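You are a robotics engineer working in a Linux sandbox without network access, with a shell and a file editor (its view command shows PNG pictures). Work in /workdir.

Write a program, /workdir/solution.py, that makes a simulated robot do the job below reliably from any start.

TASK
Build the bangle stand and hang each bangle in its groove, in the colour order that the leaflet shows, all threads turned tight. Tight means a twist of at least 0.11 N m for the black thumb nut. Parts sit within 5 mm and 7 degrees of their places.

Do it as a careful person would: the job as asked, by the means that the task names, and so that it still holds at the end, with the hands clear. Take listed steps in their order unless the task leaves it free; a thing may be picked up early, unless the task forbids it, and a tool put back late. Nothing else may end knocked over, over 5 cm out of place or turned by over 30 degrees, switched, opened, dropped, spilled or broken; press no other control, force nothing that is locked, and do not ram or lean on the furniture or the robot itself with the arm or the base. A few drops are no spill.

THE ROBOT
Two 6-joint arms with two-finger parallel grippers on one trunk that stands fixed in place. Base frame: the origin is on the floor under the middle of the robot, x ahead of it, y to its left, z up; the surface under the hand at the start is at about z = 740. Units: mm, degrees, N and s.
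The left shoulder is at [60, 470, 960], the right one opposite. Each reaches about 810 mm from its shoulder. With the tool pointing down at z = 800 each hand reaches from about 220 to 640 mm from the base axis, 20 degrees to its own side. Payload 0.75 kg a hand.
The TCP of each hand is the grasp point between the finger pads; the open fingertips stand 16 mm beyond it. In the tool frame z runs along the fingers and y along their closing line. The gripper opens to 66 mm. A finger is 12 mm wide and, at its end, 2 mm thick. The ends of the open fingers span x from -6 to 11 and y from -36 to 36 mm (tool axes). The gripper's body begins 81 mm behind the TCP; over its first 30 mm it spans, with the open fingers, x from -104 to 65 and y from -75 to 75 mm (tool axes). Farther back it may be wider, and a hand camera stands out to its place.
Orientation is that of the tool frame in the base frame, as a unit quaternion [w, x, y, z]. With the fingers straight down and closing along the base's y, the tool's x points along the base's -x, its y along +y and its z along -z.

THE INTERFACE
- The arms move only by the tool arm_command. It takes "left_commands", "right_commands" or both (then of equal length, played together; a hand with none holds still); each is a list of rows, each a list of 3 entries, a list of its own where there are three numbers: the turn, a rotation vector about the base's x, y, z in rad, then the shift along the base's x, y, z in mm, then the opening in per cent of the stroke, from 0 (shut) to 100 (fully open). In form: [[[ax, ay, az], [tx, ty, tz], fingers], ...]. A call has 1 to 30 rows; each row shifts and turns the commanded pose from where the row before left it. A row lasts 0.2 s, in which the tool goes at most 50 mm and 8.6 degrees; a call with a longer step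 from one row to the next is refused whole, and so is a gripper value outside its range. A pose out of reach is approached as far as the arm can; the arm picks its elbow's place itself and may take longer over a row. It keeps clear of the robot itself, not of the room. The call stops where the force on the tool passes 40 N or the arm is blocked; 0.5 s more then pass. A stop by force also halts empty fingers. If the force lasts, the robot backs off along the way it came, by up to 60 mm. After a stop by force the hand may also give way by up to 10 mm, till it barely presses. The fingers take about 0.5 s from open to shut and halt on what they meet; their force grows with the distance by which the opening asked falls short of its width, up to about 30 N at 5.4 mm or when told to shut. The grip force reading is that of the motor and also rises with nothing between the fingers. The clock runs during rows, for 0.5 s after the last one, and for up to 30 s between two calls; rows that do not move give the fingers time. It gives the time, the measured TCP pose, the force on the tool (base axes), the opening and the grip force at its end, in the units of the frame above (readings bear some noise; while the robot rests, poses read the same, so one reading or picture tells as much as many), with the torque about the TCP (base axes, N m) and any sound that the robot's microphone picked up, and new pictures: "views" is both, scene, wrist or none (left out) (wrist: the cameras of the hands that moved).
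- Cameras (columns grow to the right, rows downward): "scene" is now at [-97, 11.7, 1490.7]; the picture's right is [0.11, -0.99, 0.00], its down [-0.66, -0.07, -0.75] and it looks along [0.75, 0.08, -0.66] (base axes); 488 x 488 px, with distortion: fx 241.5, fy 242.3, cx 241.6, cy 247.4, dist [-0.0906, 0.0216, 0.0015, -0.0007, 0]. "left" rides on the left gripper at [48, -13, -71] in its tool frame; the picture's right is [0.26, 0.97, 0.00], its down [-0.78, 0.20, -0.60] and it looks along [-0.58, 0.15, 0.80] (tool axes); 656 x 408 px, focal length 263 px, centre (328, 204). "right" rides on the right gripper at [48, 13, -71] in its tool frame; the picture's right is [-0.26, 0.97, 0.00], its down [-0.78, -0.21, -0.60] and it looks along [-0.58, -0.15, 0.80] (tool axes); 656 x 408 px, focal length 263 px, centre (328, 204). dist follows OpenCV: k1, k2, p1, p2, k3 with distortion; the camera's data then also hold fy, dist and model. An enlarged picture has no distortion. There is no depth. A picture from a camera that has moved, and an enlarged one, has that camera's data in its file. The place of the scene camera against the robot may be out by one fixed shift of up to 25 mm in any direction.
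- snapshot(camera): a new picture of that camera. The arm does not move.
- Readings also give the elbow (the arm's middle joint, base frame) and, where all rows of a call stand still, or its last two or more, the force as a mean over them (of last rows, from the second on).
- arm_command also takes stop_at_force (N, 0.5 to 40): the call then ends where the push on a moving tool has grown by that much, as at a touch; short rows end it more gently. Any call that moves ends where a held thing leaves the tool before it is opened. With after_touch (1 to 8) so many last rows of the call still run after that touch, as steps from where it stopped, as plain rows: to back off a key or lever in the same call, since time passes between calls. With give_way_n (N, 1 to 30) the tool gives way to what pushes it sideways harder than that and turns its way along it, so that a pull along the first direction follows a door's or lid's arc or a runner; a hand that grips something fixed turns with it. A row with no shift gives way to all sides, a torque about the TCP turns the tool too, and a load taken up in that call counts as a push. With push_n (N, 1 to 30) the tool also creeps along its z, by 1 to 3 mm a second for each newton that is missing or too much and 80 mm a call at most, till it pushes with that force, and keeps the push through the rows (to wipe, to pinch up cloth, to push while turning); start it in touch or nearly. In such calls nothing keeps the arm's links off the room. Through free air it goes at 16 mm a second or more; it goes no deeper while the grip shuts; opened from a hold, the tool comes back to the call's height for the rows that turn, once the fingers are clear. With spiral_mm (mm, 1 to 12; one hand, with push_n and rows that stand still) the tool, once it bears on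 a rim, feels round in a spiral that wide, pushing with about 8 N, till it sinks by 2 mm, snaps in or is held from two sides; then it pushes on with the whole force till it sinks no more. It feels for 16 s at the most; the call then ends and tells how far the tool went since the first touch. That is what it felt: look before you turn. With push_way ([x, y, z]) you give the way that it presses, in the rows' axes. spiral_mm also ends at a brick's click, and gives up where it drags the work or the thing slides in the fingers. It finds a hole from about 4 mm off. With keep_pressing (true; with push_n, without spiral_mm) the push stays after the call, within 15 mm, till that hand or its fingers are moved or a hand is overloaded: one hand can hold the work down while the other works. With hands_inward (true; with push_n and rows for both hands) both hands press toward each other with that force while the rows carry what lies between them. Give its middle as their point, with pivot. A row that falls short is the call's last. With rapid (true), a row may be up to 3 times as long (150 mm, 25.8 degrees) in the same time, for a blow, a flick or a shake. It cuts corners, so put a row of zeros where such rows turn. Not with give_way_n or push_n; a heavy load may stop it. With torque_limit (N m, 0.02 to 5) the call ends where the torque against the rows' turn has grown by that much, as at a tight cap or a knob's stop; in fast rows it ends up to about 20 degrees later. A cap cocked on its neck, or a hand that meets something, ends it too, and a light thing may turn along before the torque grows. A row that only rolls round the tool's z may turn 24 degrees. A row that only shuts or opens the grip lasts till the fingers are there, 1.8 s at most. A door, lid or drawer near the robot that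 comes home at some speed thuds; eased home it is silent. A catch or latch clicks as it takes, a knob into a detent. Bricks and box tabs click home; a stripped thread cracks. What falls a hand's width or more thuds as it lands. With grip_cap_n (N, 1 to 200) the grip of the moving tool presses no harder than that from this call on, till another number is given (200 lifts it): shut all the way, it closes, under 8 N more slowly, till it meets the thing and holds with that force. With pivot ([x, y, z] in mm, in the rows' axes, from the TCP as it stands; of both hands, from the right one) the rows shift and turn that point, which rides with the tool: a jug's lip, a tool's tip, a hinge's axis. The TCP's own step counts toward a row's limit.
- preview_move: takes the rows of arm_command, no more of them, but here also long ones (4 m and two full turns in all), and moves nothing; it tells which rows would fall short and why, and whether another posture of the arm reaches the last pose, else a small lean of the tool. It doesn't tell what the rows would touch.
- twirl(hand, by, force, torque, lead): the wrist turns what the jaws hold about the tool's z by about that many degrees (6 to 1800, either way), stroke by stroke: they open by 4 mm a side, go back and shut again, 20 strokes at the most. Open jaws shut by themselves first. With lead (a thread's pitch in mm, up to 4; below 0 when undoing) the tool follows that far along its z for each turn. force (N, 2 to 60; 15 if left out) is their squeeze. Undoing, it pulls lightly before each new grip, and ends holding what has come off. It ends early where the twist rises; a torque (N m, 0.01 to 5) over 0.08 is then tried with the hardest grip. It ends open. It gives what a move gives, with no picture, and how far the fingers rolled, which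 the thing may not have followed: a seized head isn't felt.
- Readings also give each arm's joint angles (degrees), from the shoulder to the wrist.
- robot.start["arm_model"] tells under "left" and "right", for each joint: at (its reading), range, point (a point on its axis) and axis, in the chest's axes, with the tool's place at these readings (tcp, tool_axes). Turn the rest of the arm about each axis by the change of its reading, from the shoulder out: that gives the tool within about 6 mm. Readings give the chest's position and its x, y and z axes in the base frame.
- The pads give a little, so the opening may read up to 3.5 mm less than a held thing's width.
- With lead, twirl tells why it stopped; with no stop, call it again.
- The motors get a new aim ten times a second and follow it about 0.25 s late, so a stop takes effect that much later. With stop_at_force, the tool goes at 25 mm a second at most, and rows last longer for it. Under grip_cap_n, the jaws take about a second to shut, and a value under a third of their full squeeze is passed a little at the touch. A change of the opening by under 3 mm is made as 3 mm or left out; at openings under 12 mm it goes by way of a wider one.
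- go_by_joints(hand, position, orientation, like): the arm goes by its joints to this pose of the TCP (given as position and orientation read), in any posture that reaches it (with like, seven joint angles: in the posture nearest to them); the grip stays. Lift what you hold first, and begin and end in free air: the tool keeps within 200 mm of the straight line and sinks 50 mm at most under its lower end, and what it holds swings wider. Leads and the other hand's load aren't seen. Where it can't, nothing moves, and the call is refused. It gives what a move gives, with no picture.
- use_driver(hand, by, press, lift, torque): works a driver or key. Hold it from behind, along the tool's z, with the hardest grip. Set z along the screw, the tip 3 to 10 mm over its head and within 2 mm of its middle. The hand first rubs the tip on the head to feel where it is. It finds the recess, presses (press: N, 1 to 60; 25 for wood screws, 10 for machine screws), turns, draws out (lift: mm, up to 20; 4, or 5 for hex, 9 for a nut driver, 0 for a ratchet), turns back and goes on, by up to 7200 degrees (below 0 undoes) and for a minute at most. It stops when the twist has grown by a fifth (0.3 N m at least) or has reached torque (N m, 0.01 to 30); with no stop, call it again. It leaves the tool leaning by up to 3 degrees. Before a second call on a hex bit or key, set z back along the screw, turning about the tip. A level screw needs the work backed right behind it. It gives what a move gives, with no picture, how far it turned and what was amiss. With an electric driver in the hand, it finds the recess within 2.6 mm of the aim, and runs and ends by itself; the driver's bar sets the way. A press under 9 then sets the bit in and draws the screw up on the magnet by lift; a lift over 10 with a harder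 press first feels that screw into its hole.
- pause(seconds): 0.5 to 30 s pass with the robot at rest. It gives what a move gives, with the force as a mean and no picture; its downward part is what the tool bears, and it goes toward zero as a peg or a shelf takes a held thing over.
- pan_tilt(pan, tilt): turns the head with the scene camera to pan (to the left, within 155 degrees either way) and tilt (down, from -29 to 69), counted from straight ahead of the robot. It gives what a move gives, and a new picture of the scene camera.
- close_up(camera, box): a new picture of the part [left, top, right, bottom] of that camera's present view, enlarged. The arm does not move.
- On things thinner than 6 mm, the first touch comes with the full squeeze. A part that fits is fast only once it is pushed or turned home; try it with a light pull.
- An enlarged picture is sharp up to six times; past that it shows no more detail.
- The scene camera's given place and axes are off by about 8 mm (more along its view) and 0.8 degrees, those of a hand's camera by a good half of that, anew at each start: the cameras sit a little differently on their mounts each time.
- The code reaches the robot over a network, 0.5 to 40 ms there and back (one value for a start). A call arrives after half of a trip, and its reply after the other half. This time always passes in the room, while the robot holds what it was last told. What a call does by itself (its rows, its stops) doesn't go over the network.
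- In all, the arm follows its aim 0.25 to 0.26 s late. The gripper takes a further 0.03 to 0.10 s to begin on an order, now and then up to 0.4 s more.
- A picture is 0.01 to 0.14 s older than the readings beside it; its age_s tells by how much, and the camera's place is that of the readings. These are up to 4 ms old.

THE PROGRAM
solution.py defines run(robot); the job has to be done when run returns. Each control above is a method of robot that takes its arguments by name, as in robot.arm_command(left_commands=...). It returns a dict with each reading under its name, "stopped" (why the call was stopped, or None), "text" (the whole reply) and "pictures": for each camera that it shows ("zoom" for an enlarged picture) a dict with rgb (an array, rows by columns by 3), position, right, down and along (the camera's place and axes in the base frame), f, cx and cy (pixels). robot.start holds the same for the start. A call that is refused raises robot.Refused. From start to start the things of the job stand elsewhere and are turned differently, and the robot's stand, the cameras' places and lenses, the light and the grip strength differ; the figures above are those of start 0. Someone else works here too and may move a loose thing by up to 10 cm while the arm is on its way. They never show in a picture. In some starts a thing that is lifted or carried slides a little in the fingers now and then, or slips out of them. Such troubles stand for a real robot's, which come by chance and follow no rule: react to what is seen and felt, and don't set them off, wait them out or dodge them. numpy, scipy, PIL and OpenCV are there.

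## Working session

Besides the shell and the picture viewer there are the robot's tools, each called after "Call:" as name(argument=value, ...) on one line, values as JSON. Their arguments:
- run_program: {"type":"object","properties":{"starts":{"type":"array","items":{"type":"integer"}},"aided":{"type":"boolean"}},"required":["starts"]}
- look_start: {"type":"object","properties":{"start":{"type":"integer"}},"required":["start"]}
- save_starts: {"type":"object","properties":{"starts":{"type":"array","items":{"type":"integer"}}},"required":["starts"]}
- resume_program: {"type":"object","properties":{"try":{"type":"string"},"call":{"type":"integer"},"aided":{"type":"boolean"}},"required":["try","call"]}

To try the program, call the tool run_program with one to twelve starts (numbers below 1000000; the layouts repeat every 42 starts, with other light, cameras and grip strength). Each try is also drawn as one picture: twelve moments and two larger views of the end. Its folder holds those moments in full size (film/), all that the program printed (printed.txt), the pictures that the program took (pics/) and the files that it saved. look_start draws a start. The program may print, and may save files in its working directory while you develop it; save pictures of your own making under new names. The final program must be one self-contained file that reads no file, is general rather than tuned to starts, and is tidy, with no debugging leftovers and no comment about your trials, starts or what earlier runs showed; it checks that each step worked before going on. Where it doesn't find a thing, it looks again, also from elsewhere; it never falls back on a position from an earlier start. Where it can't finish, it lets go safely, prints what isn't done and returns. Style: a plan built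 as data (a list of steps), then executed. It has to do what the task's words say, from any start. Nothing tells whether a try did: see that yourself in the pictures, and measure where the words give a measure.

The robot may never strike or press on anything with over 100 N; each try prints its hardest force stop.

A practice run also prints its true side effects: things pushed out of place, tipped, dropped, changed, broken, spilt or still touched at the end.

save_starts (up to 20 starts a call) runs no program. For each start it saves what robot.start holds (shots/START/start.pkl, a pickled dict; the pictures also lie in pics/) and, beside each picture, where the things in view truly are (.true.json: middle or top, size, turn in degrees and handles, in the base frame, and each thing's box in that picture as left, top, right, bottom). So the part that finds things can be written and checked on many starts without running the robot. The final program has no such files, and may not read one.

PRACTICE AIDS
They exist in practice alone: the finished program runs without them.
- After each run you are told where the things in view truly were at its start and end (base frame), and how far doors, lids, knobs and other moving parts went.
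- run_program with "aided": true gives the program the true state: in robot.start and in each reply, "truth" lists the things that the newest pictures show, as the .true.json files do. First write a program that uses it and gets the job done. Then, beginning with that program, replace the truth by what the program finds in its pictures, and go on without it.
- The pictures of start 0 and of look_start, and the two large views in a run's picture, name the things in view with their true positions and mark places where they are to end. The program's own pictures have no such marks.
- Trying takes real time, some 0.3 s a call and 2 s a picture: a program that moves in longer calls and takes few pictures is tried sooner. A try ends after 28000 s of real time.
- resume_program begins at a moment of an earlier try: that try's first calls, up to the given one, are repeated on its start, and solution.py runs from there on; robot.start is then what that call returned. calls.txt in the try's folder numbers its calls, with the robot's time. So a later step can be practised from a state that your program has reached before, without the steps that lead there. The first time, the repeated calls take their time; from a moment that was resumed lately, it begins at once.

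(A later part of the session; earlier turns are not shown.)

```bash
cd /workdir; cat src/70_skills.py src/80_plan.py
```

```text
# ------------------------------------------------------------ getting ready

def clear_view(bench):
    for arm in bench.arms:
        arm.follow(paced(arm, [arm.q, arm.joints_for(PARK[arm.hand])])).go()


def level_head(bench):
    """Find the foot, and correct the head's height and tilt so that the foot lies level on the table."""
    seen = bench.search_foot(spread([1, 1, 4], 20)).pose
    upright = turn_about(bench.head.pose[:3, 3], np.cross(seen[:3, 2], EZ))
    correction = shift(z=FOOT_TOP - (upright @ seen)[2, 3]) @ upright
    bench.head.pose, seen = correction @ bench.head.pose, correction @ seen
    bench.foot.pose, bench.foot.place = level(seen[:3, 3], yaw_of(seen[:3, 0])), "foot"


def find_tray(bench, overview, side):
    """A tray's pose, from its dark floor and then its wooden rim, and a view of it."""
    _, rough = find_rectangle(overview, is_darker, TRAY_HALF, 200, 25, shift(470, 300 * side, TRAY_FLOOR),
                              (150, 110), 4.0, range(-24, 25, 6))
    view = bench.look(bench.head, square(rough[:3, 3], 150, 60), 20)
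    _, pose = find_rectangle(view, is_wood, TRAY_HALF, 6, 6, level(rough[:3, 3]), 60, 2.0, range(-24, 25, 2))
    score, pose = find_rectangle(view, is_wood, TRAY_HALF, 5, 5, pose, 6, 1.5, np.arange(-1.5, 2, 0.5))
    if score < 0.1:
        raise Trouble("a tray is not in sight")
    return pose


def find_leaflet(overview, tray):
    """The leaflet stands behind a tray: its lower edge is a dark line, and its print is busy."""
    _, pose = find_line(overview, shift(tray[0, 3] + 240, tray[1, 3] + 40, TABLE), (110, 150), range(-12, 26), dark_line)
    colour, valid = overview.plan(pose @ turned(y=-75) @ shift(x=140), (110, 400), 4.0)
    busy = (np.abs(np.diff(colour.mean(-1), axis=1)).clip(0, 8) * valid[:, 1:]).mean(1)
    return pose @ shift(y=4 * np.convolve(busy, np.ones(100), "same").argmax() - 400)


def fill_slots(bench, parts, slots):
    """Tell which of these parts stands in which slot of a holder."""
    view = bench.look(bench.head, np.vstack([put(slot, part.shape.corners) for slot in slots for part in parts]), 15)
    scores = np.array([likeness(view, part.shape, slots, bench.things()) for part in parts])
    for row, column in zip(*linear_sum_assignment(-scores)):
        parts[row].pose = slots[column]
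    for part in parts:
        guess = Guess(part.shape, part.pose, spread(2, [2, 2, 1])).fit([view], bench.things(part), (6, 3, 2))
        part.pose = guess.pose if guess.share > 0.2 else None


def survey(bench):
    overview = bench.look(bench.head, WORK_AREA, 0)
    left, right = (find_tray(bench, overview, side) for side in (1, -1))
    _, bench.edge = find_line(overview, shift((left + right)[0, 3] / 2 - 220, 0, TABLE), (80, 300), range(-4, 5), brightening)
    bench.fixtures = [(TRAY, left), (POST_HOLDER, left), (TRAY, right), (RACK, right), (SIGN_HOLDER, right),
                      (LEAFLET, find_leaflet(overview, right))]
    trays = {"post": left, "roll": left, "bangle": right, "nut": right, "sign": right}
    bench.parts = [bench.foot] + [Part(place.part, trays[place.part.split()[-1]][:3, 3]) for place in PLACES.values()]
    for family, slots in (("post", POST_SLOTS), ("bangle", RACK_SLOTS), ("sign", SIGN_SLOTS)):
        fill_slots(bench, [part for part in bench.parts if part.name.endswith(family)],
                   [trays[family] @ slot for slot in slots])
    for part in bench.parts:
        if part.pose is None:
            bench.find(part, bench.head, part.seen, 230)


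def calibration_poses(bench, arm):
    """Poses in which a hand's camera sees the foot, with the joints as different as may be."""
    space, toward = bench.space(arm), yaw_of(bench.foot.pose[:3, 3] - arm.shoulder)
    for swing, tilt, height in ((0, 0, 1010), (-65, 12, 960), (-50, -22, 930), (0, 30, 900),
                                (55, -20, 960), (70, 20, 990), (20, -10, 900), (-25, 35, 1000),
                                (30, 35, 950), (-35, 25, 880), (10, 20, 1060)):
        pose = tool_pose([0, 0, height], toward + swing, tilt)
        eye, sight = put(pose, arm.mount[:3, 3]), pose[:3, :3] @ unit([-0.33, 0, 1])
        pose[:2, 3] = (bench.foot.pose[:3, 3] - eye - sight * (FOOT_TOP - eye[2]) / sight[2])[:2]
        for nearer in range(0, 200, 10):
            option = shift(*-nearer * heading(toward)) @ pose
            q = arm.joints_for(option)
            if within_range(q, 8) and min(space.gap(*body) for body in moving_bodies(arm, q)) >= ROOMY:
                yield option
                break


def calibrate(bench, hand):
    """Learn where an arm and its camera truly are, from views of its fingers and of the foot."""
    arm = next(arm for arm in bench.arms if arm.hand == hand)
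    for number, pose in enumerate(islice(calibration_poses(bench, arm), 7)):
        bench.travel(arm, pose, 40.0)
        if number == 0:
            arm.sight_fingers()
        bench.locate_foot()
        arm.sight(FOOT, bench.foot.pose, bench.things(bench.foot))
    bench.park(arm)
    if sum(q is not None for q, *_ in arm.sights) < 4:
        raise Trouble(f"the {hand} camera does not see the foot")


def reach_in(arm, tool, grasp, force=FULL_GRIP):
    """Close in on a grasp from the standoff, and shut the jaws on it."""
    for back, step in ((13, 15), (0, 5)):
        pose = tool @ shift(z=-back)
        arm.line(pose, step).go().settle(pose, within=1.3, turn_within=1.5, tries=3)
    width = arm.grip(force)
    if not -min(2.5, 0.7 * grasp.width) < width - grasp.width < (3 if grasp.lean is IDENTITY else 7):
        let_go(arm, grasp.opening)
        raise Trouble(f"the {arm.hand} hand closed to {width:.0f} mm instead of {grasp.width:.0f}")


def let_go(arm, opening, back=STANDOFF):
    """Take all strain off, open the jaws and draw back."""
    arm.load = None
    arm.relax().jaws(opening).go(free=False)
    poses = [arm.pose @ shift(z=-share * back) for share in (1, 0.7, 0.4)]
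    arm.line(next((pose for pose in poses if within_range(arm.joints_for(pose))), arm.pose), 10).go()


def slide_foot(bench, arm, grasp, path):
    """Pull the foot along a path. It trails the soft arm, so each pull is reckoned from where it has got to."""
    bench.park(bench.other(arm))
    arm.opening = grasp.opening
    bench.travel(arm, bench.foot.pose @ grasp.pose @ shift(z=-STANDOFF))
    planned = bench.foot.pose
    bench.locate_foot()
    guess = Guess(FOOT, bench.foot.pose, spread(1, 3)).fit([arm.look()], bench.things(bench.foot))
    if guess.share < 0.4 or apart(planned, bench.foot.pose)[0] > 8:
        raise Trouble("the foot is no longer where it was")
    reach_in(arm, guess.pose @ grasp.pose, grasp)
    hold, lead = inv(bench.foot.pose) @ arm.pose, bench.foot.pose
    for goal in path[1:-1:2] + 5 * path[-1:]:
        before, lead, grip = lead, goal @ inv(bench.foot.pose) @ lead, inv(arm.pose) @ bench.foot.pose
        count = int(max(np.divide(apart(before, lead), (10, 5)))) + 1
        joints = [arm.joints_for(blend(before, lead, (i + 1) / count) @ hold) for i in range(count)]
        if not all(within_range(q) for q in joints) or not near(lead, goal, 50, 25):
            break
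        trailing = arm.follow(joints).go(free=False).pose @ grip
        bench.locate_foot(level(np.r_[trailing[:2, 3], FOOT_TOP], yaw_of(trailing[:3, 0])))
        if near(bench.foot.pose, path[-1], 4, 2):
            break
    let_go(arm, grasp.opening)


def bring_foot(bench):
    """Slide and turn the foot to where both arms can work over it."""
    for part in bench.parts:
        if part.pose is None:
            bench.seek(part)
    for done in range(6):
        bench.locate_foot()
        floor = FootMap(bench)
        for arm, grasp, region, goal in floor.strokes(0.7 * done ** 2):
            tool = bench.foot.pose @ grasp.pose
            if tightness(Space(bench.things(bench.foot)), arm, [tool, tool @ shift(z=-STANDOFF)], grasp.opening) < np.inf:
                slide_foot(bench, arm, grasp, floor.path(region, goal))
                break
        else:
            return


# ---------------------------------------------------------------- assembly

def pick_visit(bench, arm, part, pose):
    way = part.kind.lift * EZ if part.kind.gates or not part.place else 8 * EZ
    return Visit(Space(bench.things(part)), arm, pose, way, part.kind.symmetries, part.kind.grasps, taking=True)


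def place_visit(bench, arm, part, name, grasps):
    end, start = put(target := bench.target(name), way_in(name))
    return Visit(Space(bench.things(part)), arm, frame(target[:3, :3], end), start - end,
                 part.kind.symmetries, grasps, tilt=0 if part.kind.gates else 30)


def direct_choice(bench, part, pose, name):
    """The best way to take a part at a pose and bring it to a place without letting go."""
    return min((choose(pick_visit(bench, arm, part, pose), place_visit(bench, arm, part, name, part.kind.grasps))
                for arm in bench.arms), key=first)


def stepping_stones(bench, name):
    """Free places of the same sort, where a post or a roll can be taken anew by either hand."""
    return [other for other, place in PLACES.items()
            if other != name and other.endswith(name.split()[-1]) and other.endswith(("post", "roll"))
            and bench.mounted(place.parent) and not bench.mounted(other)]


def best_move(bench, part, name):
    """The cost of bringing a part to its place, and the grasp and the place to begin with."""
    choice = direct_choice(bench, part, part.pose, name)
    moves = [(choice.cost, part, choice, name)]
    for stone in stepping_stones(bench, name) if choice.cost > 8 else ():
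        choice = direct_choice(bench, part, part.pose, stone)
        if choice.arm:
            onward = direct_choice(bench, part, bench.target(stone) @ shift(z=part.kind.stop), name)
            moves.append((choice.cost + onward.cost + 2, part, choice, stone))
    return min(moves, key=first)


def free_rests(bench, part):
    """Poses in which a part can be put down with room around it, those nearest to the stand first."""
    space, trays = Space(bench.things(part)), [pose[1, 3] for shape, pose in bench.fixtures if shape is TRAY]
    spots = [np.array([bench.edge[0, 3] + x, y, 0])
             for x in range(45, 330, 40) for y in np.arange(min(trays) - 170, max(trays) + 100, 40)]
    spots = [spot + bench.ground(spot) * EZ for spot in spots if bench.ground(spot) < FOOT_TOP and spot[1] > WALL_Y + 90]
    spots.sort(key=lambda spot: norm((spot - bench.foot.pose[:3, 3])[:2] * [2, 1]))
    for (rest, yaws), spot in product(part.kind.rests, spots):
        steady = np.ptp(put(rest, part.shape.corners)[:, 2]) < 40
        for yaw in range(0, int(yaws[-1]) + 1, 60) if steady else ():
            pose = level(spot, yaw) @ shift(*-put(rest, part.shape.middle)[:2]) @ rest
            corners = put(pose, part.shape.corners)
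            if (corners[:, 0].min() > bench.edge[0, 3] + 15 and space.gap(part.shape, shift(z=14) @ pose) > 13
                    and all(bench.ground(corner) == spot[2] for corner in corners[::5])):
                yield pose


def take(bench, part, choice):
    arm, grasp = choice.arm, choice.grasp
    bench.watch(bench.other(arm))
    planned = part.pose @ choice.symmetries[0]
    part.pose, arm.opening = planned, grasp.opening
    bench.travel(arm, planned @ grasp.pose @ grasp.lean @ shift(z=-STANDOFF))
    part.pose = seen = bench.sight_part(arm, part)
    if not near(seen, planned, 14, 20):
        raise Trouble(f"the {part.name} lies otherwise than it seemed")
    tool, lift = seen @ grasp.pose @ grasp.lean, part.kind.lift if part.kind.gates or not part.place else 8
    try:
        reach_in(arm, tool, grasp, FULL_GRIP if grasp.lean is IDENTITY else 8)
    except Trouble:
        if not part.place:
            part.lose(seen[:3, 3])
        raise
    arm.load, arm.held, arm.grasp = part, inv(grasp.pose), grasp
    if apart(arm.line(shift(z=lift) @ tool, 10).go(free=False).pose, shift(z=lift) @ tool)[0] > 11:
        arm.line(tool, 10).go(free=False)
        let_go(arm, grasp.opening)
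        raise Trouble(f"the {part.name} does not come free")
    part.place = None
    if arm.squeeze != FULL_GRIP:
        arm.grip()


def put_down(bench, arm, pose=None):
    """Set the held part down: at a pose, or wherever there is room."""
    part, grasp = arm.load, arm.grasp._replace(pose=inv(arm.held))
    for pose in free_rests(bench, part) if pose is None else [pose]:
        choice = choose(Visit(bench.space(arm), arm, shift(z=1) @ pose, 30 * EZ, part.kind.symmetries, [grasp]), effort=60)
        if choice.arm:
            tool = pose @ choice.symmetries[0] @ grasp.pose
            bench.travel(arm, shift(z=30) @ tool)
            arm.line(shift(z=6) @ tool, 8).go().settle(shift(z=6) @ tool, within=2, turn_within=2, tries=2)
            arm.push(tool, -2 * EZ, tool[:3, 3])
            part.pose = pose
            return let_go(arm, grasp.opening)
    raise Trouble(f"there is no room to put the {part.name} down")


def detour(bench, parts, name):
    """Put a part down in a pose from which it can go to its place; failing that, in another way than it lies."""
    options = []
    for part in parts:
        picks = [pick for arm in bench.arms if choose(pick := pick_visit(bench, arm, part, part.pose)).arm]
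        goals = [place_visit(bench, arm, part, goal, part.kind.grasps)
                 for goal in [name] + stepping_stones(bench, name) for arm in bench.arms]
        for pose in free_rests(bench, part) if picks else ():
            rests = [Visit(pick.space, pick.arm, shift(z=1) @ pose, 30 * EZ, pick.symmetries, pick.grasps) for pick in picks]
            choice = min((choose(pick, rest, effort=100) for pick, rest in zip(picks, rests)), key=first)
            if choice.arm:
                again = {arm: pick_visit(bench, arm, part, pose) for arm in bench.arms}
                onward = min(choose(again[goal.arm], goal, effort=150).cost for goal in goals)
                changed = apart(likest(part.kind, pose, part.pose), part.pose)[1] > 40
                options.append((choice.cost + min(onward, 50 if changed else 100), part, choice, pose))
                if onward < 7 or sum(option[0] < 50 for option in options) > 12:
                    break
    if not options:
        raise Trouble(f"the {parts[0].name} cannot be taken where it lies")
    _, part, choice, pose = min(options, key=first)
    take(bench, part, choice)
    put_down(bench, choice.arm, pose)


def fetch(bench, name):
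    """Have a part for a place in a hand, and return that arm."""
    for _ in range(5):
        holder = next((arm for arm in bench.arms if arm.load), None)
        if holder:
            return holder
        finished = list(takewhile(name.__ne__, PLACES))
        parts = [part for part in bench.parts if part.name == PLACES[name].part and part.place not in finished]
        for part in parts:
            if part.pose is None:
                bench.seek(part)
        parts = [part for part in parts if part.place == name] or [part for part in parts if part.pose is not None]
        if not parts:
            raise Trouble(f"the {PLACES[name].part} is nowhere to be seen")
        _, part, choice, goal = min((best_move(bench, part, name) for part in parts), key=first)
        if not choice.arm:
            detour(bench, parts, name)
            continue
        take(bench, part, choice)
        if goal != name:
            seat(bench, choice.arm, goal)
    raise Trouble(f"there is no way to bring the {PLACES[name].part} to its place")


class Fitting:
    """A held part on its way into a place. Points are given in the place's frame, for the part's origin."""

    def __init__(self, bench, arm, name):
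        self.bench, self.arm, self.name, self.kind = bench, arm, name, arm.load.kind
        self.end, self.start = way_in(name)
        self.symmetry = inv(likest(self.kind, arm.pose @ arm.held, bench.target(name))) @ arm.pose @ arm.held

    def tool(self, point):
        return self.bench.target(self.name) @ shift(*point) @ self.symmetry @ inv(self.arm.held)

    def where(self):
        return put(inv(self.bench.target(self.name)), (self.arm.pose @ self.arm.held)[:3, 3])

    def measure(self):
        self.bench.measure_load(self.arm, self.name)

    def settle(self, point, **options):
        tip = point + EZ * self.kind.shape.corners[:, 2].min() * bool(self.kind.gates)
        return self.arm.settle(self.tool(point), put(self.bench.target(self.name), tip), **options)

    def under_way(self):
        """Whether the part is between the start of its way and the end, or on its roll."""
        way, here = self.start - self.end, self.where() - self.end
        along = here @ unit(way)
        upright = apart(self.symmetry, inv(self.bench.target(self.name)) @ self.arm.pose @ self.arm.held)[1] < 10
        return upright and -25 < along < norm(way) - 10 and norm(here - along * unit(way)) < 15

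    def approach(self):
        """Bring the part to the start of its way in, and see how it sits in the hand there."""
        if self.under_way():
            return self.measure()
        for _ in range(3):
            self.bench.locate_foot()
            grasp = self.arm.grasp._replace(pose=inv(self.arm.held))
            choice = choose(place_visit(self.bench, self.arm, self.arm.load, self.name, [grasp]))
            if not choice.arm:
                put_down(self.bench, self.arm)
                raise Trouble("the part cannot be brought to its place as it is held")
            self.symmetry = choice.symmetries[0]
            planned = self.tool(self.start)
            self.bench.travel(self.arm, planned)
            self.bench.locate_foot()
            self.measure()
            if near(self.tool(self.start), planned, 12, 7):
                return

    def enter(self, gate):
        """Line the part up just over a gate and ease it in; if it lands on the rim, try a little to the side."""
        for offset in [0 * EX] * 2 + [0.9 * heading(yaw) for yaw in (0, 180, 90, 270)]:
            self.arm.line(self.tool((gate + 4) * EZ), 6).go()
            self.settle((gate + 3) * EZ, within=1.2, weights=(1, 1, 0.6), tries=3)
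            self.measure()
            self.settle(offset + (gate + 1.5) * EZ, within=0.5, turn_within=1.0, weights=(1, 1, 0.35))
            self.settle(offset + (gate - 5) * EZ, within=0.6, turn_within=1.5, weights=(1, 1, 0.4), tries=4, free=False)
            if self.where()[2] < gate - 3:
                return
        raise Trouble(f"the {self.arm.load.name} does not go in")

    def insert(self):
        for gate in self.kind.gates:
            if self.where()[2] > gate - 4:
                self.enter(gate)
        for force, rock, enough in ((4, 0 * EX, 2), (9, 1.5 * EX, 2.5), (9, -1.5 * EX, 3),
                                    (12, 1.5 * EY, 3.5), (12, -1.5 * EY, 4)):
            tip = self.bench.target(self.name)[:3, 3]
            self.arm.line(self.tool(self.end), 4).go(free=False)
            self.arm.push(turn_about(tip, rad(rock)) @ self.tool(self.end), -force * EZ, tip)
            self.measure()
            if self.where()[2] < self.end[2] + enough:
                return
            if self.where()[2] > self.kind.gates[-1] - 2:
                break
        raise Trouble(f"the {self.arm.load.name} does not go home")

    def thread(self):
        """Pass a bangle over its roll, clear of it, and lower it into the groove."""
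        if not self.under_way():
            self.arm.line(self.tool(self.start), 10).go()
            self.settle(self.start, within=2.0, turn_within=2.5, tries=3)
        self.arm.line(self.tool(self.end), 10).go()
        self.measure()
        self.settle(self.end - 3 * EZ, within=1.5, turn_within=1.5, tries=3)
        self.settle(5.5 * EZ, within=1.2, turn_within=1.5, tries=3, free=False)


def mount(bench, name):
    if PLACES[name].part != "nut" or not bench.mounted(name):
        seat(bench, fetch(bench, name), name)


def seat(bench, arm, name):
    """Put the held part in a place, let go, and see that it sits there."""
    part, fitting = arm.load, Fitting(bench, arm, name)
    bench.watch(bench.other(arm))
    fitting.approach()
    fitting.insert() if part.kind.gates else fitting.thread()
    part.pose, part.place = bench.target(name) @ shift(z=part.kind.stop), name
    let_go(arm, arm.grasp.opening)
    bench.inspect(arm, name)
    if part.kind.stop:
        if not on_stud(bench, name):
            raise Trouble(f"the {name} has not stayed on its stud")
        return
    distance, angle = bench.misfit(name)
    if distance > 4.2 or angle > 5.5:
        raise Trouble(f"the {name} sits {distance:.1f} mm and {angle:.1f} degrees from its place")


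def on_stud(bench, name):
    """Whether a nut is on its stud. There the thread has caught it, so that it cannot be lifted off."""
    nut = bench.mounted(name)
    if norm(put(inv(bench.target(name)), nut.pose[:3, 3])[:2]) > 4.5:
        nut.place = None
    return nut.place == name


NUT_OPENING, NUT_DEPTH = 35, 2.8


def turning_range(bench, nut):
    """The arm, the slant and the range of yaws with which a nut is best turned."""
    space, options = Space(bench.things(nut)), [(np.inf,)]
    for tilt, arm in product(sorted(range(-24, 25, 6), key=abs), bench.arms):
        if (tilt / 9) ** 2 > min(options, key=first)[0]:
            break
        yaws = yaw_of(nut.pose[:3, 3] - arm.shoulder) + np.arange(150, -151, -15)
        tools = np.array([[pinch(nut.pose[:3, 3], yaw, tilt, NUT_DEPTH) @ shift(z=z) for z in (6, -24)] for yaw in yaws])
        costs = reach_cost(arm, tools[:, 0, :3, 3] - (HAND + 6) * tools[:, 0, :3, 2])
        costs = np.array([cost if cost == np.inf else cost + tightness(space, arm, pair @ shift(z=-3), NUT_OPENING)
                          for cost, pair in zip(costs, tools)])
        runs, count = ndimage.label(costs < np.inf)
        for run in range(1, count + 1):
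            if (runs == run).sum() > 3:
                span = np.ptp(yaws[runs == run])
                options.append((400 / span + (tilt / 9) ** 2 + 0.3 * costs[runs == run].mean(), arm, tilt, yaws[runs == run]))
    if len(options) == 1:
        raise Trouble("no arm can turn the nut")
    _, arm, tilt, yaws = min(options, key=first)
    return arm, tilt, np.linspace(yaws[0], yaws[-1], int(np.ptp(yaws) / 19) + 2)


def tighten(bench, name):
    """Run a nut down stroke by stroke, till the fingers slip on it under their hardest grip."""
    mount(bench, name)
    nut = bench.mounted(name)
    arm, tilt, yaws = turning_range(bench, nut)
    bench.watch(bench.other(arm))
    arm.opening, stroke = NUT_OPENING, np.ptp(yaws) / 360
    bench.travel(arm, pinch(nut.pose[:3, 3], yaws[0], tilt, NUT_DEPTH) @ shift(z=-24))
    twists, turns, looked, tight = [], 0.0, -np.inf, 0
    while True:
        if turns - looked > 2 or tight >= 2:
            drift, looked = bench.inspect(arm, name), turns
            left = put(inv(bench.target(name)), nut.pose[:3, 3])[2]
            if left < 1.8 and (tight >= 2 or turns > STUD - 2):
                return let_go(arm, NUT_OPENING, 30)
            if tight >= 4 or turns > STUD + 2 or not on_stud(bench, name):
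                let_go(arm, NUT_OPENING, 30)
                raise Trouble(f"the {name} does not run down")
            # The post wobbles in its hole, so the hand aims at the middle of that play.
            seat = put(drift, np.r_[put(bench.foot.pose, on_foot(name)[:3, 3])[:2], bench.target(name)[2, 3]])

        def tool(yaw):
            height = np.clip(left - (turns - looked) - (yaws[0] - yaw) / 360, 0, STUD)
            return pinch(seat + height * EZ, yaw, tilt, NUT_DEPTH)

        if apart(arm.pose, tool(yaws[0]))[0] > 8:
            arm.line(tool(yaws[0]), 6).go()
        arm.settle(tool(yaws[0]), within=1.5, turn_within=2.0, tries=3)
        joints = [arm.joints_for(tool(yaw)) for yaw in yaws]
        if not all(within_range(q) for q in joints):
            raise Trouble(f"the {name} is out of reach")
        arm.jaws(0).follow(joints[1:], rapid=True).go(free=False, rapid=True)
        if arm.width > 15:
            tight = tight + 1 if arm.moment[2] > min(np.median(twists or [1]), 0.075) + 0.09 else 0
            twists.append(arm.moment[2])
            turns += stroke
        else:
            looked, turns = -np.inf, turns + 0.2
        arm.relax().jaws(NUT_OPENING).follow(joints[-2::-1], rapid=True).go(rapid=True)


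def review(bench):
    """Look over the bangles once more, and hang anew any that has left its groove."""
    for name, place in PLACES.items():
        if not KINDS[place.part].gates:
            if bench.mounted(name):
                for arm in bench.arms:
                    bench.watch(arm)
                bench.inspect(bench.arm_near(bench.target(name)[:3, 3]), name)
            if not bench.mounted(name) or max(np.divide(bench.misfit(name), (4.5, 6.5))) > 1:
                mount(bench, name)


def rest_hands(bench):
    for arm in bench.arms:
        if arm.load:
            put_down(bench, arm)
    bench.park(*bench.arms)


def recover(bench):
    """After trouble: note what has been dropped, and take empty hands away from whatever they are at."""
    for arm in bench.arms:
        arm.cancel()
        if arm.load and not arm.holds():
            arm.load.lose((arm.pose @ arm.held)[:3, 3])
            arm.load = None
        if not arm.load and bench.fixtures and bench.space(arm).gap(*arm.bodies()[0]) < 8:
            let_go(arm, max(arm.opening, arm.width + 12))


# ---------------------------------------------------------------- the plan

Step = namedtuple("Step", "title action arguments", defaults=((),))
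ATTEMPTS = 5


def steps_for(name):
    yield Step(f"put the {name} in its place", mount, (name,))
    if PLACES[name].part == "nut":
        yield Step(f"turn the {name} tight", tighten, (name,))


PLAN = [
    Step("take the hands out of the view", clear_view),
    Step("find the foot", level_head),
    Step("find the parts", survey),
    *[Step(f"calibrate the {hand} arm", calibrate, (hand,)) for hand in SIDE],
    Step("set the foot where both arms reach it", bring_foot),
    *[step for name in PLACES for step in steps_for(name)],
    Step("check the stand", review),
]
LAST_STEP = Step("take the hands away", rest_hands)


def carry_out(bench, step, refused):
    """Try a step till it has worked. Returns whether it has."""
    for attempt in range(ATTEMPTS):
        try:
            if attempt:
                recover(bench)
            step.action(bench, *step.arguments)
            return True
        except (Trouble, refused) as trouble:
            print(f"Trying to {step.title}: {trouble}")
    return False


def run(robot):
    bench, steps = Bench(robot), list(PLAN)
    while steps and carry_out(bench, steps[0], robot.Refused):
        steps.pop(0)
    with suppress(Trouble, robot.Refused):
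        recover(bench)
    if not carry_out(bench, LAST_STEP, robot.Refused):
        steps.append(LAST_STEP)
    print("Not done: " + "; ".join(step.title for step in steps) if steps else "The stand is built and the bangles hang.")
```

```bash
cd /workdir; cat src/40_parts.py src/50_robot.py
```

```text
# ------------------------------------------------------------------- parts

TABLE, TRAY_FLOOR, FOOT_TOP, WALL_Y = 740.0, 748.0, 764.0, -610.0
FINGERTIP, PAD_X = 16.0, 2.7


def hsv(colour):
    return np.moveaxis(cv2.cvtColor(colour.astype(np.float32), cv2.COLOR_RGB2HSV), -1, 0)


def paint(hue, width, least, most=1.01, darkest=30):
    """The test for a colour: its hue within a width, and its saturation within bounds."""
    def material(colour):
        own, saturation, value = hsv(colour)
        return (np.abs(wrap(own - hue)) < width) & (saturation > least) & (saturation < most) & (value > darkest)
    return material


def is_black(colour):
    return colour.max(-1) < 80


def is_dark(colour):
    return colour.max(-1) < 125


def is_white(colour):
    return (colour.min(-1) > 100) & (colour.min(-1) > 0.9 * colour.max(-1))


def is_steel(colour):
    return colour[..., 0] - colour[..., 2] < 0.14 * colour.max(-1)


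is_wood, is_velvet = paint(31, 17, 0.22, 0.68), paint(262, 26, 0.09, 0.32)
is_cream = paint(45, 32, 0.04, 0.26, 75)
BANGLE_PAINT = {"red": paint(1, 11, 0.45), "orange": paint(24, 11, 0.66), "yellow": paint(49, 11, 0.62),
                "green": paint(115, 28, 0.33), "teal": paint(179, 20, 0.33), "blue": paint(224, 18, 0.38),
                "purple": paint(275, 22, 0.35), "pink": paint(333, 15, 0.25), "white": is_white, "black": is_black}


def finger(side, width, reach):
    """The last stretch of a finger, in the tool's frame."""
    inner = side * width / 2
    return Block((-2.35 - 0.32 * reach, 7.75 + 0.2 * reach, inner + side * 0.083 * reach,
                  inner + side * (1.6 + 0.435 * reach), FINGERTIP - reach),
                 (-2.35, 7.75, inner, inner + side * 1.6, FINGERTIP), reach / 16, open_ends=[0])


@lru_cache(maxsize=None)
def fingers(width):
    roots = [Block((-24, 28, side * (width / 2 + 4), side * (width / 2 + 28), -81),
                   (-18, 25, side * (width / 2 + 3), side * (width / 2 + 22), -24)) for side in (-1, 1)]
    return Shape(Skin([finger(side, width, 56) for side in (-1, 1)] + roots, is_black))


# The rest of a hand: the fingers' rail, the wrist, the motor and the camera.
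PALM = {hand: Shape(Skin([box(36, 152, -88, -62), box(68, 50, -200, -85, x=-4), box(71, 44, -128, -86, x=-70.5),
                          box(51, 28, -86, -60, x=40.5, y=13 * side)], is_black)) for hand, side in SIDE.items()}
ARM_LINK = Shape(Skin([Tube(32, -20, 300, step=8)], is_black))

# Fixtures. A tray's frame is the middle of its floor, x away from the robot.
TRAY_HALF = np.array([130.5, 110.5])
TRAY = Shape(hull=[box(*2 * TRAY_HALF, -8, 0)])
POST_HOLDER = Shape(Skin([box(32, 190, 0, 24, x=102)], is_black))
POST_SLOTS = [shift(102, y, 2) for y in (-68, 0, 68)]
RACK = Shape(hull=[box(40, 200, 0, 16, x=x) for x in (11, -81)])
RACK_SLOTS = [shift(x, y, 29) for x in (11, -81) for y in range(-84, 85, 42)]
SIGN_HOLDER = Shape(Skin([box(22, 82, 0, 12, x=102, y=-62)], is_wood, WOOD_HUE))
SIGN_SLOTS = [shift(102, -62, 2)]
LEAFLET = Shape(hull=[Block((0, 150, -220, 220, 0), (76, 78, -220, 220, 297))])

# The foot's frame: the middle of its top face, x from the sign's slot toward the tall post's hole.
HOLE_X = {"short": -64.0, "middling": 16.0, "tall": 96.0}
SLOT_X, HOLE_DEPTH, SLOT_DEPTH = -105.0, 18.0, 9.0
FOOT_HALF = np.array([120.0, 80.0])
FOOT_LIPS = np.vstack([hole_lips([x, 0, -1.2], 16.4) for x in HOLE_X.values()])
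FOOT = Shape(Skin([box(*2 * FOOT_HALF, -21, 0, 4.0)], is_wood, WOOD_HUE, lambda eye: FOOT_LIPS))

POST_LENGTH = {"short": 102.0, "middling": 152.0, "tall": 202.0}
TENON, STUD, HUB, THREAD = 30.0, 14.0, 32.0, 6.0
ROLL_HALF = {"long": 105.0, "short": 67.0}
INNER, OUTER = 43.0, 81.0
HUB_LIPS = np.vstack([hole_lips([0, 0, side * 14.8], 10.4, 2.0) for side in (1, -1)])
BANGLE_RADIUS, BANGLE_BORE, GROOVE_RADIUS = 29.75, 25.0, 12.5

# What there is to know of a kind of part. lift is how far it has to rise out of its holder. gates are the heights
# over its place at which it enters something, and stop is the one at which pushing ends. flip turns it into the
# other pose that looks most like its own. A round part has an axis.
Kind = namedtuple("Kind", "shape grasps symmetries rests lift gates stop flip axis", defaults=((), 0.0, None, None))

# A grasp: the tool's pose in the part's frame once it is held, what the gripper then reads, how wide it opens
# around the part, and a lean that the tool may have while taking it.
Grasp = namedtuple("Grasp", "cost pose width opening lean", defaults=(IDENTITY,))


def pinch(point, yaw, tilt, depth):
    """The tool's pose whose fingertips reach this deep past a point."""
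    return tool_pose(point, yaw, tilt) @ shift(-PAD_X, 0, depth - FINGERTIP)


def rest(height, period, step, **turns):
    return shift(z=height) @ turned(**turns), np.arange(0, period, step)


def post_kind(length):
    """The frame is the middle of the lower end. Above the shoulder come the tenon and the stud.

    Grasps from which the hand's camera sees it end on cost more.
    """
    shoulder = length - STUD - TENON
    shape = Shape(Skin([box(16, 16, 0, shoulder), box(10, 10, shoulder, shoulder + TENON - 1.2, 2.0)], is_wood, WOOD_HUE),
                  Skin([Tube(3, length - STUD, length - 0.8, step=1.0, rims=())], is_steel, -WOOD_HUE))
    grasps = [Grasp(1.5 * (10 <= tilt <= 30), pinch([0, 0, shoulder - 10], 0, tilt, 5), 15.0, 30)
              for tilt in range(-70, 71, 10)]
    return Kind(shape, grasps, [turned(z=yaw) for yaw in range(0, 360, 90)],
                [rest(0, 90, 15), rest(8, 360, 5, x=90)], 40, [HOLE_DEPTH])


def roll_kind(half):
    """The frame is the middle of the hub, y along the roll and z along the hub's hole."""
    bounds = [HUB / 2] + [y + side * 10.5 for y in (INNER, OUTER) if y < half for side in (-1, 1)] + [half - 3.5, half]
    radii = [15, GROOVE_RADIUS] * (len(bounds) // 2 - 1) + [15, 11]
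    velvet = [Tube(radius, *sorted([side * start, side * end]), axis=1, rims=[side] * (end > half - 4))
              for radius, start, end in zip(radii, bounds, bounds[1:]) for side in (-1, 1)]
    hub = box(HUB, HUB, -HUB / 2, HUB / 2, 2.0)
    shape = Shape(Skin([hub], is_wood, WOOD_HUE, lambda eye: HUB_LIPS[HUB_LIPS[:, 2] * unit(eye)[2] > 6]),
                  Skin(velvet, is_velvet, rim=paint(305, 68, 0.05, 0.3, 15)), hull=[hub, Tube(15, -half, half, axis=1)])
    grasps = [Grasp(cost, pinch([0, 0, height], 90, tilt, 6), 31.2, opening)
              for tilt in range(-50, 51, 5) for cost, height, opening in ((0, 3, 46), (1.5, 10, 40))]
    grasps += [Grasp(6, turned(y=roll) @ pinch([0, y, 0], 90, tilt, 5), 29.0, 42)
               for y in (-25, 25) for roll in range(-90, 91, 15) for tilt in (-20, 0, 20)]
    return Kind(shape, grasps, [turned(y=over, z=yaw) for over in (0, 180) for yaw in (0, 180)],
                [rest(HUB / 2, 180, 5)], 55, [TENON + STUD, TENON], flip=turned(y=90))


def nut_kind():
    """The frame is the middle of the knurled head, z away from the collar."""
    out = Tube(3.1, 0, 1).spokes(1.2)
    mouths = [edge_rows(3.1 * out + z * EZ, np.cross(EZ, out), -out, LIP) for z in (5, -9)]
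    shape = Shape(Skin([Tube(10.8, -5, 5, step=1.5), Tube(7.5, -9, -5, step=1.5)], is_black, DARK_HUE,
                       lambda eye: mouths[int(eye[2] < 0)][:len(out) * (abs(unit(eye)[2]) > 0.4)]))
    grasps = [Grasp(cost, pinch([0, 0, height], 0, tilt, 4), 20.4, opening)
              for tilt in range(-140, 141, 5) for cost, height, opening in ((0, 0, 33), (1.5, 2, 28), (4, 5, 28))]
    faces = [shift(z=-2) @ turned(x=x) @ pinch([0, 0, 0], 0, 0, 3) for x in (-90, 90)]
    grasps += [Grasp(4, pose, 13.2, 25) for pose in faces]
    grasps += [Grasp(6, pose, 13.2, 28, turn_about(PAD_X * EX, rad(lean) * EZ)) for pose in faces for lean in (-14, 14)]
    return Kind(shape, grasps, [turned(z=yaw) for yaw in range(0, 360, 8)],
                [rest(9, 1, 1), rest(10.8, 360, 15, x=90), rest(5, 1, 1, x=180)], 45, [STUD - 2], THREAD,
                shift(z=-2) @ turned(x=180) @ shift(z=2), EZ)


def sign_kind():
    """The frame is the middle of the lower edge, with the print toward -x."""
    grasps = [Grasp((lean / 8) ** 2, pinch([0, 0, 39], yaw, tilt, 5), 3.0, 22,
                    turn_about([0, 0, FINGERTIP - 5], rad(lean) * EX))
              for yaw in (-90, 90) for tilt in range(-45, 46, 15) for lean in range(-24, 25, 4)]
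    return Kind(Shape(Skin([box(4, 66, 0, 44, 2.0)], is_cream, stroke=2.5)), grasps, [IDENTITY],
                [rest(0, 180, 6), rest(2, 180, 6, y=90)], 30, [SLOT_DEPTH])


def bangle_kind(material):
    """The frame is the middle of the ring, y along its axis. It is held by its faces, or lying flat by its wall."""
    wall = (BANGLE_RADIUS + BANGLE_BORE) / 2
    grasps = [Grasp(0, pinch([0, 0, wall], 0, 0, 4.5), 11.2, 25)]
    grasps += [Grasp(2, turned(x=90) @ pinch([0, wall, 2], 0, tilt, 3), 4.0, 18) for tilt in (-50, -40, 40, 50)]
    ring = Tube(BANGLE_RADIUS, -6, 6, BANGLE_BORE, axis=1)
    return Kind(Shape(Skin([ring], material, DARK_HUE if material is is_black else None)), grasps,
                [turned(y=roll) @ turned(z=yaw) for roll in range(0, 360, 8) for yaw in (0, 180)],
                [rest(BANGLE_RADIUS, 180, 10), rest(6, 1, 1, x=90)], 45, axis=EY)


def foot_kind():
    """It is too heavy to carry about. It is slid, pinched between an end face and the nearest hole."""
    grasps = [Grasp(cost + (tilt / 40) ** 2, pinch([x, 0, 0], yaw, tilt, 7 - abs(tilt) / 20), width, width + 13)
              for x, width, cost in ((-96.1, 46.8, 0), (112.1, 14.8, 0.5))
              for yaw in (-90, 90) for tilt in range(-30, 31, 15)]
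    return Kind(FOOT, grasps, [IDENTITY], [], 0)


def likest(kind, pose, wanted):
    """Of the poses in which a part looks as it does in this one, the nearest to the one wanted."""
    pose = max((pose @ symmetry for symmetry in kind.symmetries), key=lambda twin: (twin * wanted)[:3, :3].sum())
    return pose if kind.axis is None else pose @ frame(rot(kind.axis * (kind.axis @ rotvec(inv(pose) @ wanted))))


KINDS = {"foot": foot_kind(), "sign": sign_kind(), "nut": nut_kind(),
         **{f"{size} post": post_kind(length) for size, length in POST_LENGTH.items()},
         **{f"{size} roll": roll_kind(half) for size, half in ROLL_HALF.items()},
         **{f"{colour} bangle": bangle_kind(material) for colour, material in BANGLE_PAINT.items()}}

# The leaflet. Each tier has a post, a roll, and bangles in the grooves from the viewer's left to right.
GROOVES = (OUTER, INNER, -INNER, -OUTER)
TIERS = {"low": ("short", "long", ("red", "orange", "yellow", "green")),
         "middle": ("middling", "long", ("teal", "blue", "purple", "pink")),
         "top": ("tall", "short", (None, "white", "black", None))}

# A place takes a kind of part, at an offset from the part in another place.
Place = namedtuple("Place", "part parent offset")
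PLACES = {
    "sign": Place("sign", "foot", shift(SLOT_X, 0, -SLOT_DEPTH)),
    **{f"{post} post": Place(f"{post} post", "foot", shift(HOLE_X[post], 0, -HOLE_DEPTH))
       for post, _, _ in TIERS.values()},
    **{f"{tier} roll": Place(f"{roll} roll", f"{post} post", shift(z=POST_LENGTH[post] - STUD - TENON + HUB / 2))
       for tier, (post, roll, _) in TIERS.items()},
    **{f"{tier} nut": Place("nut", f"{post} post", shift(z=POST_LENGTH[post] - 3))
       for tier, (post, _, _) in reversed(TIERS.items())},
    **{f"{colour} bangle": Place(f"{colour} bangle", f"{tier} roll", shift(0, y, GROOVE_RADIUS - BANGLE_BORE))
       for distance in (INNER, OUTER) for tier, (_, _, colours) in TIERS.items()
       for colour, y in zip(colours, GROOVES) if colour and abs(y) == distance},
}
HOVER = 20.0     # how far a part waits before the place where it goes in or on


def on_foot(name):
    """The pose of a place in the foot's frame."""
    return IDENTITY if name == "foot" else on_foot(PLACES[name].parent) @ PLACES[name].offset


def way_in(name):
    """In a place's own frame, where the part's way ends while it is held, and where that way begins."""
    place = PLACES[name]
    kind = KINDS[place.part]
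    if kind.gates:
        return kind.stop * EZ, (kind.gates[0] + HOVER) * EZ
    groove, end = place.offset[1, 3], KINDS[PLACES[place.parent].part].shape.corners[:, 1].max()
    centred = (BANGLE_BORE - GROOVE_RADIUS + 1.5) * EZ
    return centred, centred + (np.sign(groove) * (end + HOVER + 2) - groove) * EY


# --------------------------------------------------------- arms and cameras

STICK = rad([0.27, 0.62, 0.3, 0.15, 0.12, 0.3])      # the lag that it takes to move each joint
SAG = rad([0, -0.18, -0.07, -0.8, -1.2, 0])          # the lag that each N m of gravity adds
STIFFNESS = np.array([43, 280, 230, 50, 42, 10.4])   # N m per rad
FULL_OPENING, FULL_GRIP = 66.0, 200.0


def limited(info, noise):
    """The information that is left of a measurement once noise of this covariance is added."""
    return info @ np.linalg.inv(np.eye(len(info)) + noise @ info)


def window(camera, pose, points, margin):
    """The box of a camera's plain picture that holds these points, in the picture's own proportions."""
    local = put(inv(pose), points)
    flat = local[:, :2] / np.maximum(local[:, 2:], 1)
    k1, k2 = camera.get("dist", (0, 0))[:2]
    r2 = np.minimum((flat ** 2).sum(1, keepdims=True), 2)
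    pixels = camera["f"] * flat * (1 + k1 * r2 + k2 * r2 ** 2) + [camera["cx"], camera["cy"]]
    size = np.array(camera["rgb"].shape[1::-1], float)
    low, high = np.clip(pixels.min(0), 0, size), np.clip(pixels.max(0), 0, size)
    pad = 2 * margin * camera["f"] / max(np.median(local[:, 2]), 30)
    half = size / 2 * np.clip(((high - low + pad) / size).max(), 1 / 6, 1)
    middle = np.clip((low + high) / 2, half, size - half)
    return [float(v) for v in np.clip(np.r_[middle - half, middle + half], 0, np.tile(size, 2))]


class Head:
    """The scene camera. It stays still and fixes the frame in which all places are told."""

    def __init__(self, robot):
        self.robot, self.camera = robot, robot.start["pictures"]["scene"]
        self.pose, self.white = camera_pose(self.camera), white_point(self.camera["rgb"])

    def look(self, points, margin=25.0):
        reply = self.robot.close_up(camera="scene", box=window(self.camera, self.pose, points, margin))
        return View(reply["pictures"]["zoom"], self.pose, self.white)


class Arm:
    """One arm with its camera. Poses are true ones: the readings, corrected by what the camera has shown.

    Motions are queued by line, follow and jaws, and run by go.
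    """

    def __init__(self, robot, hand, arms):
        self.robot, self.hand, self.arms = robot, hand, arms
        self.error, self.error_cov, self.sights = NO_ERROR.copy(), np.diag(ERROR_SD ** 2), []
        self.camera = robot.start["pictures"][hand]
        self.white = white_point(self.camera["rgb"])
        self.opening, self.squeeze, self.lean, self.rows = FULL_OPENING, FULL_GRIP, np.zeros(6), []
        self.load, self.held, self.grasp = None, None, None
        self.read(robot.start)
        self.mount = frame((inv(self.reading) @ camera_pose(self.camera))[:3, :3], [47.8, 12.8 * SIDE[hand], -70.7])
        self.command = self.sent = self.aim(self.q, 0)

    def read(self, reply):
        w, x, y, z = reply[self.hand + "_orientation"]
        self.q = self.end = rad(np.delete(reply[self.hand + "_joint angles"], 2))
        told = frame(Rotation.from_quat([x, y, z, w]).as_matrix(), reply[self.hand + "_position"])
        self.reading = frame(blend(told, links(self.hand, self.q)[-1], 0.5)[:3, :3], told[:3, 3])
        self.width, self.moment = reply[self.hand + "_width"], np.array(reply[self.hand + "_moment"])

    def corrected(self, q, reading):
        return self.links_at(q)[-1] @ inv(links(self.hand, q)[-1]) @ reading

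    def links_at(self, q):
        return true_links(self.hand, q, self.error)

    @property
    def pose(self):
        return self.corrected(self.q, self.reading)

    @property
    def shoulder(self):
        return SHOULDER[self.hand] + self.error[6:9]

    def true_mount(self):
        return self.mount @ frame(rot(self.error[19:22]), self.error[22:25])

    def bodies(self, q=None, width=None):
        """The fingers, palm, forearm and upper arm as (shape, pose) pairs: now, or at other joint angles."""
        frames = self.links_at(self.q if q is None else q)
        tool = self.pose if q is None else frames[-1]
        return [(fingers(round(width or self.width)), tool), (PALM[self.hand], tool),
                (ARM_LINK, frames[2]), (ARM_LINK, frames[1])]

    def joints_for(self, pose):
        """The readings at which the tool truly is at this pose; None if it cannot get there."""
        reading = frame(pose[:3, :3], pose[:3, 3] - self.error[6:9] - 25 * unit(pose[:3, 3] - self.shoulder))
        for _ in range(4):
            q = solve_joints(self.hand, reading)
            if q is None:
                return None
            reading = reading @ inv(self.links_at(q)[-1]) @ pose
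        return solve_joints(self.hand, reading)

    def slopes(self, q, point):
        """The twist at a point for a unit turn of each joint."""
        axes, origins = joint_axes(self.hand, self.links_at(q))
        return np.c_[axes, np.cross(axes, point - origins)].T

    # The camera

    def look(self, points=None, margin=15.0):
        if points is None:
            picture = self.robot.snapshot(camera=self.hand)["pictures"][self.hand]
        else:
            area = window(self.camera, self.pose @ self.true_mount(), points, margin)
            picture = self.robot.close_up(camera=self.hand, box=area)["pictures"]["zoom"]
        view = View(picture, self.pose @ self.true_mount(), self.white)
        view.cover(fingers(round(self.width)), self.pose, 2.0)
        return view

    def sight_fingers(self):
        """Learn how the camera sits on the hand from views of the fingertips against a light ground."""
        for opening in (FULL_OPENING, 26):
            width = self.jaws(opening).go().width
            self.fit_fingers(self.look(put(self.pose, [[3, -width / 2, 12], [3, width / 2, 12]]), 16), width)
        self.opening = FULL_OPENING

    def fit_fingers(self, view, width):
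        view.pose, view.blind[:] = self.true_mount(), 0
        tips = Shape(Skin([finger(side, width, 18) for side in (-1, 1)], is_dark, DARK_HUE))
        starts = [shift(*depth * unit(tips.middle - view.eye)) for depth in (-6, 0, 6)]
        starts = [shift(*put(slide_onto(tips, start, view, 90), tips.middle) - tips.middle) for start in starts]
        guesses = [Guess(tips, start, spread(0.5, 5), view.eye).fit([view], (), (8, 5, 3, 2, 1)) for start in starts]
        guess = max(guesses, key=lambda guess: guess.share)
        if guess.share > 0.7:
            self.sights.append((None, None, inv(guess.pose) @ view.pose, limited(guess.info, spread(0.15, 0.15))))
            self.calibrate()

    def camera_slopes(self, q, reading):
        """The camera's pose (in the tool's frame, if q is None) and its twist for a unit of each error."""
        if q is None:
            camera = self.true_mount()
            return camera, np.c_[np.zeros((6, 19)), np.kron(np.eye(2), camera[:3, :3])]
        camera, frames = self.corrected(q, reading) @ self.true_mount(), self.links_at(q)
        joints = self.slopes(q, camera[:3, 3]).T
        base = np.c_[np.eye(3), np.cross(np.eye(3), camera[:3, 3] - frames[0][:3, 3])]
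        slides = [np.r_[0, 0, 0, way] for way in (EX, EY, EZ, frames[1][:3, 2], frames[2][:3, 2], frames[4][:3, 2])]
        sags = joints[1:] * gravity_torque(self.hand, q)[1:, None]
        return camera, np.vstack([joints, slides[:3], base[:2], slides[3:], sags,
                                  np.kron(np.eye(2), camera[:3, :3].T)]).T

    def sight(self, shape, pose, others=()):
        """Learn the arm's errors from a view of a shape whose pose is known. Returns whether it was seen."""
        noise, (_, slopes) = spread(0.06, 0.35), self.camera_slopes(self.q, self.reading)
        prior = slopes @ self.error_cov @ slopes.T + noise
        doubt = self.camera["f"] * np.sqrt(np.trace(prior[:3, :3]) + np.trace(prior[3:, 3:]) / 200 ** 2)
        view = self.look() if doubt > 6 else self.look(put(pose, shape.corners), 20)
        start = slide_onto(shape, pose, view, min(90, 2.5 * doubt)) if doubt > 6 else pose
        guess = Guess(shape, start, 2 * prior, view.eye)
        guess.fit([view], others, (24, 12, 6, 4, 3) if doubt > 6 else (14, 7, 4, 3))
        if guess.count < 60 or guess.share < 0.45:
            return False
        motion = pose @ inv(guess.pose)
        turn = np.kron(np.eye(2), motion[:3, :3])
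        self.sights.append((self.q, self.reading, motion @ view.pose, limited(turn @ guess.info @ turn.T, noise)))
        self.calibrate()
        return True

    def calibrate(self):
        for _ in range(3):
            total, push = np.diag(ERROR_SD ** -2), -self.error / ERROR_SD ** 2
            for q, reading, measured, info in self.sights:
                camera, slopes = self.camera_slopes(q, reading)
                miss = twist(measured @ inv(camera), camera[:3, 3])
                weight = info / max(1.0, np.sqrt(abs(miss @ info @ miss) / 16))
                total, push = total + slopes.T @ weight @ slopes, push + slopes.T @ weight @ miss
            self.error = self.error + np.linalg.solve(total, push)
        self.error_cov = np.linalg.inv(total)

    # Motion

    def aim(self, q, lean):
        """The command that brings the soft joints to rest at q, each pulled the way that lean says."""
        return links(self.hand, q + SAG * gravity_torque(self.hand, q) + STICK * lean)[-1]

    def towards(self, command, rapid=False):
        """Queue the rows that take the command there."""
        start, (distance, angle) = self.command, apart(self.command, command)
        parts = int(max(distance / 49, angle / 8.5) / (3 if rapid else 1)) + 1
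        for part in range(1, parts + 1):
            pose = blend(start, command, part / parts)
            self.rows.append([rotvec(pose @ inv(self.command)).tolist(), (pose - self.command)[:3, 3].tolist(),
                              100 * self.opening / FULL_OPENING])
            self.command = pose
        return self

    def follow(self, path, rapid=False):
        for q in path:
            self.lean = np.clip((q - self.end) / rad(0.12), -1, 1)
            self.end = q
            self.towards(self.aim(q, self.lean), rapid)
        return self

    def line(self, pose, step=20.0):
        """Queue a straight line; where it leaves the arm's reach, the joints turn evenly instead."""
        here = self.links_at(self.end)[-1]
        distance, angle = apart(here, pose)
        count = int(max(distance / step, angle / min(6.5, step / 2))) + 1
        path = [self.joints_for(blend(here, pose, i / count)) for i in range(1, count + 1)]
        if not within_range(path[-1]):
            self.cancel()
            raise Trouble(f"the {self.hand} arm cannot reach {pose[:3, 3].round()}")
        if not all(within_range(q) for q in path) or np.abs(np.diff([self.end] + path, axis=0)).max() > rad(25):
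            path = np.linspace(self.end, path[-1], count + 1)[1:]
        return self.follow(path)

    def wait(self):
        return self.towards(self.command)

    def jaws(self, opening):
        self.opening = float(np.clip(opening, 0, FULL_OPENING))
        return self.wait()

    def go(self, free=True, **options):
        """Run the queue, and read both arms: an idle one creeps.

        After a move through free air, the joints' lag tells where the command really is.
        """
        before, rows, self.rows = self.q, self.rows, []
        for start in range(0, len(rows), 30):
            reply = self.robot.arm_command(**{self.hand + "_commands": rows[start:start + 30]}, **options)
            for arm in self.arms:
                arm.read(reply)
            if reply["stopped"]:
                self.command = self.sent = self.reading
                raise Trouble(f"the {self.hand} arm was stopped: {reply['stopped']}")
        aimed = solve_joints(self.hand, self.command)
        if free and aimed is not None:
            lag = aimed - self.q - SAG * gravity_torque(self.hand, self.q)
            sliding = (np.abs(self.lean) == 1) & (np.abs(self.q - before) > rad(0.15))
            expected = np.where(sliding, STICK * self.lean, np.clip(lag, -STICK, STICK))
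            self.command = links(self.hand, aimed - 0.6 * (lag - expected))[-1]
        self.sent, self.lean = self.command, np.zeros(6)
        if self.load and not self.holds():
            raise Trouble(f"the {self.load.name} has slipped out of the {self.hand} hand")
        return self

    def holds(self):
        return self.opening == 0 and self.width > 0.3 * self.grasp.width

    def cancel(self):
        self.rows, self.command, self.end = [], self.sent, self.q

    def relax(self):
        """Queue the command under which the arm rests where it is."""
        return self.towards(self.aim(self.q, 0))

    def push(self, pose, force, point):
        """Go to a pose, or press toward it with this force at a point."""
        q = self.joints_for(pose)
        if q is not None:
            strain = self.slopes(q, point)[3:].T @ force / 1000 / STIFFNESS
            self.towards(self.aim(q + strain, np.clip((q - self.q) / rad(0.12), -1, 1))).go(free=False)

    def settle(self, pose, point=None, within=0.8, turn_within=0.8, tries=6, weights=(1, 1, 1), free=True):
        """Nudge the sticking joints till a point that rides with the tool is where it is at this pose."""
        local, extra = np.zeros(3) if point is None else put(inv(pose), point), np.zeros(6)
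        scale = np.r_[np.full(3, 1 / rad(turn_within)), 1.5 * np.array(weights) / within]
        for attempt in range(tries + 1):
            here = self.pose
            miss = twist(pose @ inv(here), put(here, local))
            good = norm(miss[3:] * weights) < within and deg(norm(miss[:3])) < turn_within
            if good or attempt == tries:
                return good
            change, before = fewest_joints(self.slopes(self.q, put(here, local)) * scale[:, None], miss * scale), self.q
            self.lean = np.sign(change)
            self.towards(self.aim(self.q + change + extra * (extra * change > 0), self.lean)).go(free)
            extra = (np.abs(self.q - before) < rad(0.05)) * (extra + np.clip(change, -rad(0.12), rad(0.12)))

    def grip(self, force=FULL_GRIP):
        """Shut the jaws, and tell how wide they stay."""
        options = {} if force == self.squeeze else {"grip_cap_n": force}
        self.squeeze = force
        return self.jaws(0).go(free=False, **options).width


def fewest_joints(slopes, miss):
    """The change of the joints that makes up for a miss; each joint that moves adds some scatter of its own."""
    options = []
    for choice in range(1, 64):
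        used, change = (choice >> np.arange(6)) & 1 == 1, np.zeros(6)
        part = slopes[:, used]
        change[used] = np.linalg.solve(part.T @ part + np.eye(used.sum()) / rad(3) ** 2, part.T @ miss)
        options.append((norm(slopes @ change - miss) ** 2 + norm(part * rad(0.1)) ** 2, change))
    return min(options, key=first)[1]
```

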